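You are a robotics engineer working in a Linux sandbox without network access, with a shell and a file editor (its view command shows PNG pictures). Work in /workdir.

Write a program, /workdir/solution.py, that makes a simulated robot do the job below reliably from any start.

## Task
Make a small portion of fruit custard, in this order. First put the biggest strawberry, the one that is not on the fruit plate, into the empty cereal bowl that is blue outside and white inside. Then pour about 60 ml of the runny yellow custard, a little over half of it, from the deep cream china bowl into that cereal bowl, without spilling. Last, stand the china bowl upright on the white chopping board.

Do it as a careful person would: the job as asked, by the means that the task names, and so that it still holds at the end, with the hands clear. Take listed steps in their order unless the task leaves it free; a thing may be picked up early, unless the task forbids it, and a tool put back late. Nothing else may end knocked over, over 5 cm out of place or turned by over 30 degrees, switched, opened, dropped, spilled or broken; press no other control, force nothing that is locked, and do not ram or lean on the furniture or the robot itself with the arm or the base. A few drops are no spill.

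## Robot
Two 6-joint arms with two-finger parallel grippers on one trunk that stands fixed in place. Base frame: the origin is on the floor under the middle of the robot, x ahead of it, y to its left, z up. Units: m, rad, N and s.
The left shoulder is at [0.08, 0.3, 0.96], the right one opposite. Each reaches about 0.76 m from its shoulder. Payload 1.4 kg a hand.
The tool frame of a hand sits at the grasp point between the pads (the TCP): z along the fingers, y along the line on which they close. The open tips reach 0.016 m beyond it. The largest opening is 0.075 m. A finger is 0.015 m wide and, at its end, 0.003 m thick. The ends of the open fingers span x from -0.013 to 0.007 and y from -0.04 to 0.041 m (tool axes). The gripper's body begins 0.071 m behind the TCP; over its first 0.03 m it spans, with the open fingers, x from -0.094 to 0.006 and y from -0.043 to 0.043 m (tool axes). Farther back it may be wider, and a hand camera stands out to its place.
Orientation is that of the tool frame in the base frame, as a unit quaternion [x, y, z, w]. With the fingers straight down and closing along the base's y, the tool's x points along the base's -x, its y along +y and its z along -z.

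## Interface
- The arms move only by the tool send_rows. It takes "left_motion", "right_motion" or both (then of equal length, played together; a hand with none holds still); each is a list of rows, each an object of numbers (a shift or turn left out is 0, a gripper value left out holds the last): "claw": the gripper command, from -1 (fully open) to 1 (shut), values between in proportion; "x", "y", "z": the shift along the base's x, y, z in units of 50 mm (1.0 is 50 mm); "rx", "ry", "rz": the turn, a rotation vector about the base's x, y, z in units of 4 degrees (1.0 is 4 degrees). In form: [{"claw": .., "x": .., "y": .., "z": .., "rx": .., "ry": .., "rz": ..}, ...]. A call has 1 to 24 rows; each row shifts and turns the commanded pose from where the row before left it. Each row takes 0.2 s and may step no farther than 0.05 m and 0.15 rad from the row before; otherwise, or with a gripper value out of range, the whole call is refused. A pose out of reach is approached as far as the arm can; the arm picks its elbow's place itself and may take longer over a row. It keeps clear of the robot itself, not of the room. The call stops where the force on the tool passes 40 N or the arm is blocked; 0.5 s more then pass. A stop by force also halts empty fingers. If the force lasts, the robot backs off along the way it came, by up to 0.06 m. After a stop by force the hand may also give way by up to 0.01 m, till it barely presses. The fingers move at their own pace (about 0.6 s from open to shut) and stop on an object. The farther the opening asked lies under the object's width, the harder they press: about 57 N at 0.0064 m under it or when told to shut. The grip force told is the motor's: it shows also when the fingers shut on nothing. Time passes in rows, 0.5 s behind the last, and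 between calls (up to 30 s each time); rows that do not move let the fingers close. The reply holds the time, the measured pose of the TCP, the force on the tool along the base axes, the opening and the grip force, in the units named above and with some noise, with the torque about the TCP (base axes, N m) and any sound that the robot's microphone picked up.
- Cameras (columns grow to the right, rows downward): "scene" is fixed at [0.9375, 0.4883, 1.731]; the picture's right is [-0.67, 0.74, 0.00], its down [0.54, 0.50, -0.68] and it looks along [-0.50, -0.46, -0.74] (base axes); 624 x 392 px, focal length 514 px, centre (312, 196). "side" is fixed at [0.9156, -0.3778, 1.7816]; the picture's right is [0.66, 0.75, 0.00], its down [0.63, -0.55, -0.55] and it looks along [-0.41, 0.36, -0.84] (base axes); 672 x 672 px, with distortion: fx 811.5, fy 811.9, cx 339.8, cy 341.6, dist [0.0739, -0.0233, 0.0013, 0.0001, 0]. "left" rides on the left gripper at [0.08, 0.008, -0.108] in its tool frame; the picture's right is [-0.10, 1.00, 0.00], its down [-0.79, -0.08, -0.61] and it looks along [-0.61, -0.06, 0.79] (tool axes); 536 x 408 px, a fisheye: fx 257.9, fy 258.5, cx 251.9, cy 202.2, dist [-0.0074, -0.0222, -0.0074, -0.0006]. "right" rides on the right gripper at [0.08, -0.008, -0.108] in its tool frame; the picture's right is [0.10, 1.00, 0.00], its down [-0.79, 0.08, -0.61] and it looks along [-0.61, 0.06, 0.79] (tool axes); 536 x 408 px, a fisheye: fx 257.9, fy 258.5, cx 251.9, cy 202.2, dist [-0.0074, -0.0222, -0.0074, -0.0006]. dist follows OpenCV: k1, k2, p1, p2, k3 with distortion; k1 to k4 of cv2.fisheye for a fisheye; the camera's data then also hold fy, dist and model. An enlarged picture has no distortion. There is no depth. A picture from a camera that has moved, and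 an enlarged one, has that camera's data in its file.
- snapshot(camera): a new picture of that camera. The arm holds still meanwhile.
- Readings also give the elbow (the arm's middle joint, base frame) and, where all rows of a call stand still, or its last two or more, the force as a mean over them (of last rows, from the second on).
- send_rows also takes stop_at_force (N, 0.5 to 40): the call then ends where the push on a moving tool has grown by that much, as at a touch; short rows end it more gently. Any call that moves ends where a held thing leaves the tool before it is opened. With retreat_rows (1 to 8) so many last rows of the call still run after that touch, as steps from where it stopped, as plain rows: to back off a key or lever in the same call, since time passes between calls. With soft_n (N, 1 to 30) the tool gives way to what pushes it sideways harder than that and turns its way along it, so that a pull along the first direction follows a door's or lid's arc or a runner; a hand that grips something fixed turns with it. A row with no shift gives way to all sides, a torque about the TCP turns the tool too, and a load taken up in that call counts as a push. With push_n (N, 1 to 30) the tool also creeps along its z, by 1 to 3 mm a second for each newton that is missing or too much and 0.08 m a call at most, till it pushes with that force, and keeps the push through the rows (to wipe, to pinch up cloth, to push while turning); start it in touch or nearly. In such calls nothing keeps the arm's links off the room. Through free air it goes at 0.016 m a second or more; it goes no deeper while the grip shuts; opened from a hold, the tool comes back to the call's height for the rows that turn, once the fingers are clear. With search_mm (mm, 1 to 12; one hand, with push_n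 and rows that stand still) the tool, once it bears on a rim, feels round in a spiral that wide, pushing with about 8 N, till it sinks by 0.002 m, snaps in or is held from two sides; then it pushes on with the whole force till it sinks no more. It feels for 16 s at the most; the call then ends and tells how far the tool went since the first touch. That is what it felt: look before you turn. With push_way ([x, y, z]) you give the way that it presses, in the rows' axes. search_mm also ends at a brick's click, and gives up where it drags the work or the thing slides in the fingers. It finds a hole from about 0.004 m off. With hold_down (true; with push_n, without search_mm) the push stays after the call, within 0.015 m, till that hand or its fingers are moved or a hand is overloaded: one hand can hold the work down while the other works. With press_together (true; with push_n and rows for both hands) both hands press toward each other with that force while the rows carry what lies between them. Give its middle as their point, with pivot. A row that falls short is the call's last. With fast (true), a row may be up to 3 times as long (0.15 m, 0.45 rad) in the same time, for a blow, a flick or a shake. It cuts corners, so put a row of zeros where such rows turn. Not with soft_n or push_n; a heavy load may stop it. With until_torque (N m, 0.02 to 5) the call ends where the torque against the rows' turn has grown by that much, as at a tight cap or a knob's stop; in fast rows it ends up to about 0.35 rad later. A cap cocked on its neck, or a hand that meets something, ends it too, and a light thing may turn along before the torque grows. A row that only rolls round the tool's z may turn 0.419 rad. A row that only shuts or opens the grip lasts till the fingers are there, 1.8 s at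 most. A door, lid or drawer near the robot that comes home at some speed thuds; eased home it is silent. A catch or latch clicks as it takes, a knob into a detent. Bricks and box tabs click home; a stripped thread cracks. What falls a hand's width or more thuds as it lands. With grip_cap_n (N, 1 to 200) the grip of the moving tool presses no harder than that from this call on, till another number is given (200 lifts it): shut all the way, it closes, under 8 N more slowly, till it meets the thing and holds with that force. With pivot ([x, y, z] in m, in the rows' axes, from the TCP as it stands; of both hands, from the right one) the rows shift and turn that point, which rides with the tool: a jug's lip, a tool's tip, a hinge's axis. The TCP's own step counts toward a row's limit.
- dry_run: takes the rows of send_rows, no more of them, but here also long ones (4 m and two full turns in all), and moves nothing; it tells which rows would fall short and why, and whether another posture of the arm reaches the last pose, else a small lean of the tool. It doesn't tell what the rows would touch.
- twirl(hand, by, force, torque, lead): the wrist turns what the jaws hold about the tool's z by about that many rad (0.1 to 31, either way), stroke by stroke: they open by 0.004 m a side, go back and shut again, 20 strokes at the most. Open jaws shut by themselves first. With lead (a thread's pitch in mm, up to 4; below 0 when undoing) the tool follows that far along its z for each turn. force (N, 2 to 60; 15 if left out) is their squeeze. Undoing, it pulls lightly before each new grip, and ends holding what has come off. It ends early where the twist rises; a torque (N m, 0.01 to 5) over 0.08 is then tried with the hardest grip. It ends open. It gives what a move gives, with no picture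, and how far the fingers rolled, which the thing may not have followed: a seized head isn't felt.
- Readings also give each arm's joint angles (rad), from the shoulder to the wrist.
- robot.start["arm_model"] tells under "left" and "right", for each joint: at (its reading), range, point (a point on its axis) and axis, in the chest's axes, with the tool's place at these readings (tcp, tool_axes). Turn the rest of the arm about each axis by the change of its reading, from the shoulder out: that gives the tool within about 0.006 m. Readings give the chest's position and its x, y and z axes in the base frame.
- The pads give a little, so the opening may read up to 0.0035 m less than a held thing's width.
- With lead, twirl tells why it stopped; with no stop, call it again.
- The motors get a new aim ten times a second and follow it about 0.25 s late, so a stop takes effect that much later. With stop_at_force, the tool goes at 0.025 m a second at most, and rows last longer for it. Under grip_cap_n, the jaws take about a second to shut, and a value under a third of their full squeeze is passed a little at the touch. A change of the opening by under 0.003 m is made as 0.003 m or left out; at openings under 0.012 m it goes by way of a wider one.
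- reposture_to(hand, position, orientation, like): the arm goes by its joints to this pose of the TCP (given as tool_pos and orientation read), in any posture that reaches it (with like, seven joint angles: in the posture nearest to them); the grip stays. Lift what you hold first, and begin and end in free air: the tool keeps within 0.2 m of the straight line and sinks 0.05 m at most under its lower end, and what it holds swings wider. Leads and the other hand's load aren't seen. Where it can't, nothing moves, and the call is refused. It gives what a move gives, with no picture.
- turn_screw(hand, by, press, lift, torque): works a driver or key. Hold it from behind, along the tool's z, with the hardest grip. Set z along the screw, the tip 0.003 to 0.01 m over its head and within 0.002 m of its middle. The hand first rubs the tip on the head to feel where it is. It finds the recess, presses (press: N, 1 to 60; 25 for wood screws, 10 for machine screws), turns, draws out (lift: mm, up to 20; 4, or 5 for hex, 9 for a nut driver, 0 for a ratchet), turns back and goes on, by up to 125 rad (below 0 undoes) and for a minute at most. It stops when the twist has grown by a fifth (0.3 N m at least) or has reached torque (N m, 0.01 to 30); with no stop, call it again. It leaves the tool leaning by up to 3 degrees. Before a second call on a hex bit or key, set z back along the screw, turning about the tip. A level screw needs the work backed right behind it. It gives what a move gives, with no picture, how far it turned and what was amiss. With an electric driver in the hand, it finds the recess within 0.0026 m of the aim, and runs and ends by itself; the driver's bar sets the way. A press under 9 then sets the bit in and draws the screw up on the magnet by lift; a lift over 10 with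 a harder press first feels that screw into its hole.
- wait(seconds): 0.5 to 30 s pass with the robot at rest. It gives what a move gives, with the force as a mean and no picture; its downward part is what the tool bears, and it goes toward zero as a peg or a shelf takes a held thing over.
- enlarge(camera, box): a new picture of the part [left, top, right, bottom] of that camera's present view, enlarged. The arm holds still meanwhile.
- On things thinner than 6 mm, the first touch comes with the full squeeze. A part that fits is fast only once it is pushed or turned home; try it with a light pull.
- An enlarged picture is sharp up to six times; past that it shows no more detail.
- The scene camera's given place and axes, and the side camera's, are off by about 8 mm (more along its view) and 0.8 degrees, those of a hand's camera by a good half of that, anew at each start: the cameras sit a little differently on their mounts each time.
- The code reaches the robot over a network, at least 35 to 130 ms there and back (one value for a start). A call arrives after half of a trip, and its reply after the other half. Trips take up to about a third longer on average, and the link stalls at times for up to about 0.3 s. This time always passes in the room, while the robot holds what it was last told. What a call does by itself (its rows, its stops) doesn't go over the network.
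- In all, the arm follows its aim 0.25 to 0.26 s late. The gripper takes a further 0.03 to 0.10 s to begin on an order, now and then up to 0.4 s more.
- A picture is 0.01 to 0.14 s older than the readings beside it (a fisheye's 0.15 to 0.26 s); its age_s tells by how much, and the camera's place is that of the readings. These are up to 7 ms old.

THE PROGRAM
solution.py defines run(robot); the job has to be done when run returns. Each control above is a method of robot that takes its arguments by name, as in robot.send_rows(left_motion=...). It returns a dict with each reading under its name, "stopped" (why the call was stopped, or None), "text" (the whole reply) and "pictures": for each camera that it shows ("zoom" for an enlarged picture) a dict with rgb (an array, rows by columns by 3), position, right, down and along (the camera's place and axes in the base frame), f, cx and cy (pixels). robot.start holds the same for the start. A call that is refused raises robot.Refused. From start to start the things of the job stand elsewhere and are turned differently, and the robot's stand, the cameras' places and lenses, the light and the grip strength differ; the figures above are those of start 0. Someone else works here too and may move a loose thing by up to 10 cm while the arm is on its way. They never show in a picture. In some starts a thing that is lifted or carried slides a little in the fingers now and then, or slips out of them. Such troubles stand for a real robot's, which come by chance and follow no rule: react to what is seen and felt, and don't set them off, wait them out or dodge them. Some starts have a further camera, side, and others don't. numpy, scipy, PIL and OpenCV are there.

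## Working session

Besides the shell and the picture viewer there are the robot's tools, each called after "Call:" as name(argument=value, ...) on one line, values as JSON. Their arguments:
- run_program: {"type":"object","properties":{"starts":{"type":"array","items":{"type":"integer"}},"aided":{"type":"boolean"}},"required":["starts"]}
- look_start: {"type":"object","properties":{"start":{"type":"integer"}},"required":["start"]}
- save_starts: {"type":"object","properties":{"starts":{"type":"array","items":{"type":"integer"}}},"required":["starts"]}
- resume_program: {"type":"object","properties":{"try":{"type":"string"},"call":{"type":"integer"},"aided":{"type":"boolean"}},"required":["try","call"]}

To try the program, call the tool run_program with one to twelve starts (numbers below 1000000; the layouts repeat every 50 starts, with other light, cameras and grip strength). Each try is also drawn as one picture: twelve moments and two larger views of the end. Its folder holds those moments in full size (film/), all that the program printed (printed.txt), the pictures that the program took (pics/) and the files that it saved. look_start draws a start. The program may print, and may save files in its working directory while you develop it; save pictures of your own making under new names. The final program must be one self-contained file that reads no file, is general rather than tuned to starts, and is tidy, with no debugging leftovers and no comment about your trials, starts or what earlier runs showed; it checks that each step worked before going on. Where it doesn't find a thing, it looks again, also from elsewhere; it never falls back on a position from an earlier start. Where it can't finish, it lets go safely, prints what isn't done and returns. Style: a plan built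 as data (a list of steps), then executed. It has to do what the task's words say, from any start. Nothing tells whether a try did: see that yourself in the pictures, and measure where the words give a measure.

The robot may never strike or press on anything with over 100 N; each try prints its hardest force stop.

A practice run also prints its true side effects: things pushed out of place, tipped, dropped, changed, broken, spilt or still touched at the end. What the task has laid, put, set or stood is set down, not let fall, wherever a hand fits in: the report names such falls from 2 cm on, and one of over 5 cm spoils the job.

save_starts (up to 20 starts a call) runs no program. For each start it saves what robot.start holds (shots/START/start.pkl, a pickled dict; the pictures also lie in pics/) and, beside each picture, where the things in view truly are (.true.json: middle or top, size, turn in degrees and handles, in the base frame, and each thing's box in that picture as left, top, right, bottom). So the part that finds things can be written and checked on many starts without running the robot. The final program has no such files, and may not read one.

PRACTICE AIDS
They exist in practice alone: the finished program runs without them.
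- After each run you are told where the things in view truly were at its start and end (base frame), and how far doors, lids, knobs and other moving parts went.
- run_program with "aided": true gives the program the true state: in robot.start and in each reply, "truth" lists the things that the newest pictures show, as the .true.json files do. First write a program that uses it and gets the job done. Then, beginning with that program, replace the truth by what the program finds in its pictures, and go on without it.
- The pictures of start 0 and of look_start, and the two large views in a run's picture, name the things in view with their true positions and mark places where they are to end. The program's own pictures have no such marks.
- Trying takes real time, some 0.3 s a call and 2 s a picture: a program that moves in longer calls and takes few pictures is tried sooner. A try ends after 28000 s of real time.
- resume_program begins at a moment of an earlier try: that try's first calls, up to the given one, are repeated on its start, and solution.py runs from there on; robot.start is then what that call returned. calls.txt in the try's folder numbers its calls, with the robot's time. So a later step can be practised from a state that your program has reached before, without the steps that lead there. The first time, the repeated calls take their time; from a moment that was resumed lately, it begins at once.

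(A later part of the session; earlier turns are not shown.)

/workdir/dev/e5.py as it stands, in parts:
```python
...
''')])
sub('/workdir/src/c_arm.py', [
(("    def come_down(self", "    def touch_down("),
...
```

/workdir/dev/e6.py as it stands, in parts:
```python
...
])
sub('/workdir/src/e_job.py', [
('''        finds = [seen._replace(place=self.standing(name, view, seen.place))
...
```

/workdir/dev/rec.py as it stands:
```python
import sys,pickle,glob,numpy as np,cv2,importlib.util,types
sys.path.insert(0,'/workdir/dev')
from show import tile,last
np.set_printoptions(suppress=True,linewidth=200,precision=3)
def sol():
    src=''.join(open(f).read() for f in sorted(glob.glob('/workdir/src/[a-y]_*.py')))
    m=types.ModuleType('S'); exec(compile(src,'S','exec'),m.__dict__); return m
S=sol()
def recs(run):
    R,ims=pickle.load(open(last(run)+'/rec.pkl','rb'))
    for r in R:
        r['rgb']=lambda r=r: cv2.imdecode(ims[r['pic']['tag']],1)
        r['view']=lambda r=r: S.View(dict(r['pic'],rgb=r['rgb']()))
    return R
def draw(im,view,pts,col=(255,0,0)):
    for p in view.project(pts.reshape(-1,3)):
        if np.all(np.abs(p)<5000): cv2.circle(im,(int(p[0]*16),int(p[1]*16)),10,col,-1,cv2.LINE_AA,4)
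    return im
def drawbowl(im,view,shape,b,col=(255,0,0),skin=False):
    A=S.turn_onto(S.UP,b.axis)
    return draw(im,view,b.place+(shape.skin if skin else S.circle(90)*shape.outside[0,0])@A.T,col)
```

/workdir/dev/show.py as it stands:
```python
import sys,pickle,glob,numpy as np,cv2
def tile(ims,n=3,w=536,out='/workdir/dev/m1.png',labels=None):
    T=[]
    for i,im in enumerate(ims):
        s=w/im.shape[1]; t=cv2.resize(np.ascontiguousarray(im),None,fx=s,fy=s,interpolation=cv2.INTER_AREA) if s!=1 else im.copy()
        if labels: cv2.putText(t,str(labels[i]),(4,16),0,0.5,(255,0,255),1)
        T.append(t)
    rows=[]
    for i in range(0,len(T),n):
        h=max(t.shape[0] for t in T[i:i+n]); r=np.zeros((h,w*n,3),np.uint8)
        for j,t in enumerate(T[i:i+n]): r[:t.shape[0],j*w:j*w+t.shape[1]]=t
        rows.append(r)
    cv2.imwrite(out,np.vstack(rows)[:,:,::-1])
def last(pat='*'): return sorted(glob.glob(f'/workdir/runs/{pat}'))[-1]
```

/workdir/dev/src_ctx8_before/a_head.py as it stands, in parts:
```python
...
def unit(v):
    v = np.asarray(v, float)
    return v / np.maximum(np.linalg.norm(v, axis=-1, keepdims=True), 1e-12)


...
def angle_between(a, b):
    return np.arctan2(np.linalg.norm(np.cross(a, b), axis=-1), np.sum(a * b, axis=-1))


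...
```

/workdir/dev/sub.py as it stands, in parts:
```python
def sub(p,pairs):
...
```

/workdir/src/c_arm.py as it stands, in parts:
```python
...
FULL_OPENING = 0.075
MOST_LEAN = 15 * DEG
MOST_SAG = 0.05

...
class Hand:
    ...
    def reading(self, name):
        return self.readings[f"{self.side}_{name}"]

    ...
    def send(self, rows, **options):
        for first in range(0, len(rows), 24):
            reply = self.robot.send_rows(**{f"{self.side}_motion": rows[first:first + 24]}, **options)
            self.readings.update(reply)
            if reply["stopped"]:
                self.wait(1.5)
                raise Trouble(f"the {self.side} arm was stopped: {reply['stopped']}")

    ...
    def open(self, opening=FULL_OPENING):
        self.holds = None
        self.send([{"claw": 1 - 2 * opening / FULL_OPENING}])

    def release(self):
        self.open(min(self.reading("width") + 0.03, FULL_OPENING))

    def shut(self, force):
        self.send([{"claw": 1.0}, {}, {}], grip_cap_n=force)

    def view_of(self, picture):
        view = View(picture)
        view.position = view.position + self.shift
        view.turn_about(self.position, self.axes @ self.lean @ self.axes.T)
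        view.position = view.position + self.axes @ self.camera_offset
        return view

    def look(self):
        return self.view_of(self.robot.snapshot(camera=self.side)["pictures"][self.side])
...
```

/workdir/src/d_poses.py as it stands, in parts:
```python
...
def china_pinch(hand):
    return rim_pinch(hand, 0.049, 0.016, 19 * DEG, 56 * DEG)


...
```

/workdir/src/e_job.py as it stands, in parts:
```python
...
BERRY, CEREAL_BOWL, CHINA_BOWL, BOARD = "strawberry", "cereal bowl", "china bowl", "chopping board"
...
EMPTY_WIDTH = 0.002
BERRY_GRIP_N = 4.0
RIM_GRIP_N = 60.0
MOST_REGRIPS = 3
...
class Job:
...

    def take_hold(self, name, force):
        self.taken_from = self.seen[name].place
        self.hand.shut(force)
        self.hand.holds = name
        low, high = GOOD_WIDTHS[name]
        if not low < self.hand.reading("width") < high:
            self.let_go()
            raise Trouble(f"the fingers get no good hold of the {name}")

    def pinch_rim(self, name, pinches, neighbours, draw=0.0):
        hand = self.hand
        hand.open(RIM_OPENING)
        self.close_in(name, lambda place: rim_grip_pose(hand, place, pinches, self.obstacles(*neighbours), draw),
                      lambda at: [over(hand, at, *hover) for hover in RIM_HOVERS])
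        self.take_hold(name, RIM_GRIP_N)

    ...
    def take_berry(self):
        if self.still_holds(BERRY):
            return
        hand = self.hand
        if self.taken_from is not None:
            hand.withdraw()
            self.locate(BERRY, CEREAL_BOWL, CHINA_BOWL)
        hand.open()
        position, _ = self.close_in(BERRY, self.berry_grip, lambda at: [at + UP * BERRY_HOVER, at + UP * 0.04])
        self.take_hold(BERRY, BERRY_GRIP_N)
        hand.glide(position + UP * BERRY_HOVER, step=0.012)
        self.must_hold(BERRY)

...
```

Call:
resume_program(try="043_start17454", call=18)

```text
start 17454: the program ran to its end; ended at 305 s after 176 calls; force stops 0; side effects: none; picture: runs/055_start17454/film.png
truly, at the start (base frame, m): big strawberry middle [0.422, -0.009, 0.918], turned -34.0 degrees; cereal bowl middle [0.592, -0.145, 0.934], turned -90.0 degrees; deep china bowl middle [0.495, -0.332, 0.926], turned 149.0 degrees; chopping board top [0.492, 0.227, 0.912], turned 69.0 degrees; chopping board middle [0.492, 0.227, 0.906], turned 69.0 degrees; top counter drawer middle [0.632, -0.3, 0.771], slid to 0.0 (shut 0.0, open 0.475); spoon middle [0.682, -0.365, 0.909], turned 85.0 degrees; baking cupboard door middle [0.434, 0.313, 0.506], turned to 0.0 degrees (shut 0.0, open 108.0); kitchen scale tare button middle [0.708, 0.239, 0.919], slid to -0.0 (shut 0.0, open 0.002); second counter drawer middle [0.632, -0.3, 0.629], slid to 0.0 (shut 0.0, open 0.475)
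truly, at the end (base frame, m): big strawberry middle [0.452, 0.005, 0.918], turned -47.0 degrees; cereal bowl middle [0.592, -0.145, 0.934], turned -90.0 degrees; deep china bowl middle [0.495, -0.332, 0.926], turned 149.0 degrees; chopping board top [0.492, 0.227, 0.912], turned 69.0 degrees; chopping board middle [0.492, 0.227, 0.906], turned 69.0 degrees; kitchen scale tare button middle [0.708, 0.239, 0.919], slid to -0.0 (shut 0.0, open 0.002); top counter drawer middle [0.632, -0.3, 0.771], slid to 0.0 (shut 0.0, open 0.475); baking cupboard door middle [0.434, 0.313, 0.506], turned to 0.0 degrees (shut 0.0, open 108.0); glass sugar bowl middle [0.77, -0.238, 0.926], turned -90.0 degrees; spoon middle [0.682, -0.365, 0.909], turned 85.0 degrees; smoked glass bowl middle [0.839, -0.108, 0.926], turned -90.0 degrees; milk bottle middle [0.838, 0.118, 1.021], turned -24.0 degrees
truly, parts that move: top counter drawer slides from 0 (shut) to 475 (open) mm: 0 at the start, 0 to 0 on the way, 0 at the end; baking cupboard door turns from 0 (shut) to 108 (open) degrees: 0 at the start, 0 to 0 on the way, 0 at the end; kitchen scale tare button slides from 0 (shut) to 2 (open) mm: -0 at the start, -0 to -0 on the way, -0 at the end; second counter drawer slides from 0 (shut) to 475 (open) mm: 0 at the start, 0 to 0 on the way, 0 at the end
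36.5/1.8 36.5/1.9 36.5/1.8 36.5/1.4 36.5/1.3
35.7/2.9 35.7/2.0 35.7/2.7 35.7/2.9 35.7/3.0
35.3/3.3 35.3/3.3 35.3/3.5 35.3/3.9 35.3/3.2
36.5/0.8 36.5/0.8 36.5/1.1 36.5/0.6 36.5/0.8
35.7/2.1 35.7/2.0 35.7/2.4 35.7/2.1 35.7/1.7
35.3/2.3 35.3/3.0 35.3/3.2 35.3/2.9 35.3/3.0
35.3/4.3 35.3/4.1 35.3/4.1 35.3/3.9 35.3/3.6
36.5/0.7 36.5/1.3 36.5/0.7 36.5/1.0 36.5/1.1
35.7/2.0 35.7/2.0 35.7/1.7 35.7/2.0 35.7/2.5
35.3/3.3 35.3/3.1 35.3/2.9 35.3/3.2 35.3/3.1
35.7/2.3 35.7/2.1 35.7/2.7 35.7/2.5 35.7/2.4
35.3/3.2 35.3/3.3 35.3/2.9 35.3/2.8 35.3/3.4
35.7/1.9 35.7/2.0 35.7/2.5 35.7/2.2 35.7/2.8
36.1/1.7 36.1/1.9 36.1/1.8 36.1/2.3 36.1/1.4
36.5/1.8 36.5/1.5 36.5/1.9 36.5/1.5 36.5/1.3
35.7/2.4 35.7/3.2 35.7/2.3 35.7/2.6 35.7/3.0
35.3/2.8 35.3/3.3 35.3/3.0 35.3/3.2 35.3/3.0
35.7/2.9 35.7/2.5 35.7/1.8 35.7/1.4 35.7/1.7
36.1/1.7 36.1/2.1 36.1/1.6 25.8/0.1! 0.0/13.7
0.0/0.1 0.0/0.1 0.0/0.1 0.0/0.1 0.0/0.1
0.0/3.1 0.0/3.8 0.0/3.5 0.0/3.0 0.0/3.3
0.0/40.6 0.0/40.7 0.0/40.6 0.0/40.6 0.0/40.9
```

```bash
cd /workdir; cat > /tmp/e.py <<'E'
import sys; sys.path.insert(0,'dev')
from sub import sub
sub('src/c_arm.py',[('''        self.send([{"claw": 1.0}, {}, {}], grip_cap_n=force)
''','''        self.send([{"claw": 1.0}, {}, {}], grip_cap_n=force)

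    def shut_softly(self):
        """Stop the fingers at the touch, since more force may come as one crushing step; a slack hold is taken anew."""
        self.shut(LEAST_GRIP_N)
        for _ in range(4):
            if self.reading("gripper_force") < SLACK_GRIP_N:
                self.release()
                self.shut(LEAST_GRIP_N)
'''),('MOST_LEAN = 15 * DEG\n','LEAST_GRIP_N = 1.0\nSLACK_GRIP_N = 2.0\nMOST_LEAN = 15 * DEG\n')])
sub('src/e_job.py',[('BERRY_GRIP_N = 4.0\n',''),
('''    def take_hold(self, name, force):
        self.taken_from = self.seen[name].place
        self.hand.shut(force)
''','''    def take_hold(self, name):
        self.taken_from = self.seen[name].place
        if name == BERRY:
            self.hand.shut_softly()
        else:
            self.hand.shut(RIM_GRIP_N)
'''),('self.take_hold(name, RIM_GRIP_N)','self.take_hold(name)'),('self.take_hold(BERRY, BERRY_GRIP_N)','self.take_hold(BERRY)')])
E
python /tmp/e.py
cat > dev/t80.py <<'E'
# grip histories of the china bowl
import glob,re,sys
for f in sorted(glob.glob('runs/02[6-9]*/log.txt')+glob.glob('runs/0[3-9]*/log.txt')):
    seqs=[];cur=None
    for l in open(f):
        m=re.search(r'^\s*([\d.]+)\s+shut .* width ([\d.]+) force ([\d.]+)',l)
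        if m and float(m[3])>30: cur=['%.1f'%(1000*float(m[2]))]; seqs.append(cur); t0=float(m[1]); continue
        if cur is None: continue
        m=re.search(r'^\s*([\d.]+)\s+WIDTH call \d+ \w+ ([\d.]+) -> ([\d.]+)',l)
        if m and float(m[3])<0.012 and float(m[2])<0.012: cur.append('%.1f@%d'%(1000*float(m[3]),float(m[1])-t0))
        if ' aim ' in l and 'LOOSE' in l: cur.append('L')
        if ' gauge ' in l: cur.append('g')
        if 'STEP stand' in l: cur.append('S')
        if 'before open' in l: cur=None
    if any('@' in x for s in seqs for x in s): print(f[5:8],f.split('start')[1][:-8],' | '.join(' '.join(s) for s in seqs))
E
python dev/t80.py
```

```text
026 1135 7.3 7.0@2 g g g S
026 1701 7.3 7.0@2 g 5.9@29 g g 5.3@103 L g S
026 1903 7.5 g 7.2@38 g g g S
026 2004 7.6 7.3@2 g g g S
027 2106 6.8 6.5@7 g g g S | 6.5
027 2226 9.0 8.7@2 | 0.0 | 7.1 g g g S | 7.6
027 2311 10.9 | 6.6 g g g S 6.3@102 | 7.0
027 2409 10.4 | 6.8 6.5@2 4.9@6 | 7.3 5.2@8 L 4.9@18 | 7.0 g 6.2@44 5.5@47 g S | 7.0 6.0@9 5.5@17 5.2@18 | 7.3 7.0@5 | 8.6 6.0@7 5.5@14 | 7.5 | 7.5 | 8.3
027 2607 6.7 6.1@7 5.5@11 L | 7.2 6.7@12 g g 6.3@76 g S
027 2708 0.0 | 7.6 | 0.0 g 7.2@33 g g g S
027 2825 5.1 | 7.0 6.7@16 g g g S 5.9@106
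028 3009 10.5 | 7.3 g 7.0@37 g g S | 7.0
028 3111 9.0 | 0.0 | 7.4 g 7.1@56 g g g g S
028 3224 6.7 6.0@19 g 5.2@36 L g | 7.0 g g S
028 4006 7.2 g 6.8@36 g g g S | 7.2 6.8@1
029 4129 0.0 | 7.2 g 6.8@32 g g g S 6.5@123
029 5012 7.0 g g g S 6.4@104
029 5113 0.0 | 7.2 g g 6.7@76 g S
029 5214 7.1 6.5@14 g g 5.9@61 g 5.5@102 g S
029 5417 6.9 g g S 6.2@65
029 5619 7.0 5.8@16 5.5@25 g g 5.2@40 L g 4.9@57 | 7.2 g g g S
030 5417 7.4 7.1@2 g g S
030 5720 6.9 g 6.6@35 g g g S
030 5821 7.1 6.8@5 g g g S
030 5922 7.1 g 6.8@33 g g g S
030 6027 7.2 g 6.8@30 g g g S
030 6130 7.0 g 6.7@37 g g S
030 6231 7.0 5.2@8 L 4.8@24 | 7.4 g 7.0@42 6.7@46 g 5.6@82 g g g S
030 6436 7.0 4.8@8 L 4.4@19 | 6.7 0.0@8 | 6.7 g 6.3@38 g g g S
030 6539 4.8 | 7.0 g 6.7@42 7.0@44 6.7@46 g g g S
030 6715 5.1 | 7.4 6.1@14 g 5.8@27 g g S | 7.0
033 681837 7.2 5.9@7 g 5.2@29 L g | 7.0 5.0@7 L g | 7.4 g g S 6.8@61
033 70000 7.4 6.9@14 g 5.7@30 g 5.1@46 L g | 6.4 | 6.7 6.4@1 g 5.7@51 g S 5.3@68 | 6.9
033 870408 7.0 6.7@4 g g g S
033 871428 7.0 6.0@14 g 5.5@49 g S 4.9@73
034 180561 5.3 | 7.6 g g 6.3@60 g g g S 5.3@153 | 6.7 5.7@13 5.3@23
034 571275 4.5 | 6.9 g 6.6@33 g g g S 6.3@123 6.0@132
034 671326 10.4 | 6.8 g g 6.0@75 g S | 6.8
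034 981961 8.7 | 7.4 g g 7.1@70 g S
038 3224 7.0 g g S 6.5@68
038 671326 9.0 | 7.2 g g g S 6.0@93 | 6.8 0.0@8 | 7.0
038 7009 0.0 | 7.2 6.3@5 g g S 5.4@66 | 6.6
038 831 6.7 6.4@13 g 6.1@35 g g g S 5.8@127
040 28833 7.1 6.5@13 g g g S
040 56739 5.3 | 7.4 g g 6.7@85 g S 6.2@112
041 15073 6.4 g g g S 6.1@104
041 21703 6.5 g g g S 6.2@106
041 33062 7.0 6.5@9 g 6.2@42 g g 5.9@96 L 5.4@109 | 6.7 6.2@14 g 5.9@48 g 5.4@68 5.1@76 L 4.6@82 | 7.3 6.7@7 g S 6.2@33
041 34818 6.6 6.0@9 5.4@14 g g L 4.9@89 | 7.1 g S
041 40763 7.2 0.0@11 | 7.3 g g 6.8@64 g 6.2@109 g g 5.9@175 g g g g 5.3@313 L | 7.2 g 6.6@63 g g g g g 5.7@261 g 5.1@299 L 4.8@311 | 6.6 4.6@12 L | 7.2 6.8@17 6.1@20 g S 5.6@40
041 40776 9.0 | 7.0 6.4@9 g 5.8@27 5.4@36 g g g S | 8.0
041 506017 6.8 g 6.4@35 g g S
041 573139 5.0 | 7.1 6.5@14 g g g S 5.9@106
041 770377 7.2 g g g S 6.7@92
042 16738 7.4 g g g S 7.0@92 7.4@101 7.0@102
042 23558 7.7 g g g S 5.7@98 5.3@105
042 23872 0.0 | 7.0 0.0@8 | 6.8 6.5@11 g 6.0@25 g 5.7@57 g g g S 5.2@145
042 24302 10.0 | 7.0 g g 6.1@76 5.8@77 g S 5.3@93
042 27965 8.7 4.3@2 | 7.7 7.4@1 g g S
042 28156 7.1 g 6.8@37 g g g S | 6.5
042 68857 6.8 6.1@16 g 5.8@28 g g g S 5.4@120
043 17454 6.8 6.5@5 g g 5.7@62 5.3@64 L | 6.5 6.1@11 g g g 5.7@85 g g 5.3@132 L | 6.8 0.0@10 | 6.5 5.3@11 L | 6.5 g S 5.3@30
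043 18614 6.7 2.6@9 L | 7.0 6.7@15 6.4@16 g g g S
043 22737 7.4 6.4@7 g g S | 7.7 6.9@7 6.1@16 5.4@19
043 44005 6.6 5.3@8 4.9@13 L | 7.0 g g 6.3@62 g g 5.9@120 g S 5.6@145 5.3@150
043 44801 7.7 7.3@12 g g g S
043 45069 7.2 6.8@15 g g g S 6.5@106
043 52378 7.2 g g S 6.8@76
043 558811 4.8 | 7.4 g 6.4@43 5.4@44 5.1@55 | 7.0 g g 6.7@56 g g g S | 6.7 6.1@16
043 59834 6.6 4.3@8 L 4.0@21 | 7.3 g 6.6@32 6.3@37 g S 5.3@57
043 6900 8.0 4.9@9 L | 7.2 6.8@1 g g S | 7.2
```

```bash
cd /workdir; cat > dev/t81.py <<'E'
import sys; sys.path.insert(0,'dev')
from rec import *
import re
class H: outward=-1
nom=S.china_pinch(H); print(nom)
rows=[]
for f in sorted(glob.glob('runs/02[6-9]*/log.txt')+glob.glob('runs/0[3-9]*/log.txt')):
    w=None
    for l in open(f):
        m=re.search(r'shut .* width ([\d.]+) force ([\d.]+)',l)
        if m and float(m[2])>30: w=w0=float(m[1])
        m=re.search(r'WIDTH call \d+ \w+ ([\d.]+) -> ([\d.]+)',l)
        if m: w=float(m[2])
        m=re.search(r' aim .*grip \[(.*?)\] \[(.*?)\]',l)
        if m:
            p=np.array(m[1].split(),float); a=S.unit(np.array(m[2].split(),float))
            rows.append((w*1000,w0*1000,p@a,S.angle_between(a,nom.axis)/S.DEG,'LOOSE' in l,f[5:8]+f.split('start')[1][:-8]))
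A=np.array([r[:5] for r in rows],float)
for lo,hi in((0,4.5),(4.5,5),(5,5.4),(5.4,5.8),(5.8,6.3),(6.3,9)):
    k=(A[:,0]>=lo)&(A[:,0]<hi); print(lo,hi,k.sum(),'depth',np.percentile(A[k,2],[0,10,50,90,100]).round(1),'tilt',np.percentile(A[k,3],[0,10,50,90,100]).round(1))
for r in rows:
    if r[4]: print('%.1f (%.1f) depth %.1f tilt %.1f'%r[:4],r[5])
E
python dev/t81.py
```

```text
Seen(place=array([0.001, 0.052, 0.   ]), axis=array([-0.784,  0.326, -0.529]), support=1.0)
0 4.5 3 depth [-11.5 -10.4  -5.9   6.    9. ] tilt [1.1 1.6 3.5 4.4 4.6]
4.5 5 4 depth [-1.2 -1.2  0.2  1.5  1.6] tilt [5.6 5.9 7.  7.4 7.5]
5 5.4 14 depth [-1.9  0.6  5.8  8.9  9.1] tilt [ 5.7  6.2 10.  14.6 15.7]
5.4 5.8 22 depth [ 2.5  3.8  7.8  9.1 10.1] tilt [ 5.8  6.4  9.6 11.4 12.5]
5.8 6.3 36 depth [ 2.6  4.9  7.6  9.7 11.4] tilt [ 4.5  5.3  7.7 11.  14.3]
6.3 9 261 depth [ 4.3  6.4  9.1 11.2 12.8] tilt [0.8 2.5 3.6 5.8 8.4]
5.3 (7.3) depth 9.1 tilt 8.1 0261701
5.2 (7.3) depth 1.4 tilt 5.8 0272409
5.5 (6.7) depth 2.5 tilt 8.7 0272607
5.2 (6.7) depth 7.5 tilt 10.4 0283224
5.2 (7.0) depth 8.9 tilt 12.3 0295619
5.2 (7.0) depth 0.3 tilt 5.7 0306231
4.8 (7.0) depth 1.5 tilt 7.5 0306436
5.2 (7.2) depth 7.1 tilt 10.8 033681837
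5.0 (7.0) depth -1.9 tilt 7.2 033681837
5.1 (7.4) depth 3.6 tilt 10.8 03370000
5.9 (7.0) depth 6.5 tilt 14.3 04133062
5.1 (6.7) depth 4.4 tilt 15.7 04133062
5.4 (6.6) depth 6.2 tilt 9.6 04134818
5.3 (7.3) depth 4.5 tilt 15.3 04140763
5.1 (7.2) depth 1.8 tilt 9.7 04140763
4.6 (6.6) depth -1.1 tilt 7.4 04140763
5.3 (6.8) depth 7.6 tilt 7.5 04317454
5.3 (6.5) depth 8.8 tilt 13.0 04317454
5.3 (6.5) depth 8.3 tilt 9.7 04317454
2.6 (6.7) depth -11.5 tilt 1.1 04318614
4.9 (6.6) depth -1.2 tilt 6.5 04344005
4.3 (6.6) depth -5.9 tilt 4.6 04359834
4.9 (8.0) depth 1.6 tilt 5.6 0436900
```

```bash
cd /workdir && ls && wc -l src/*.py
```

```text
dev
pics
runs
shots
solution.py
src
start0
  136 src/a_head.py
  358 src/b_vision.py
  256 src/c_arm.py
  205 src/d_poses.py
  586 src/e_job.py
  107 src/z_debug.py
 1648 total
```

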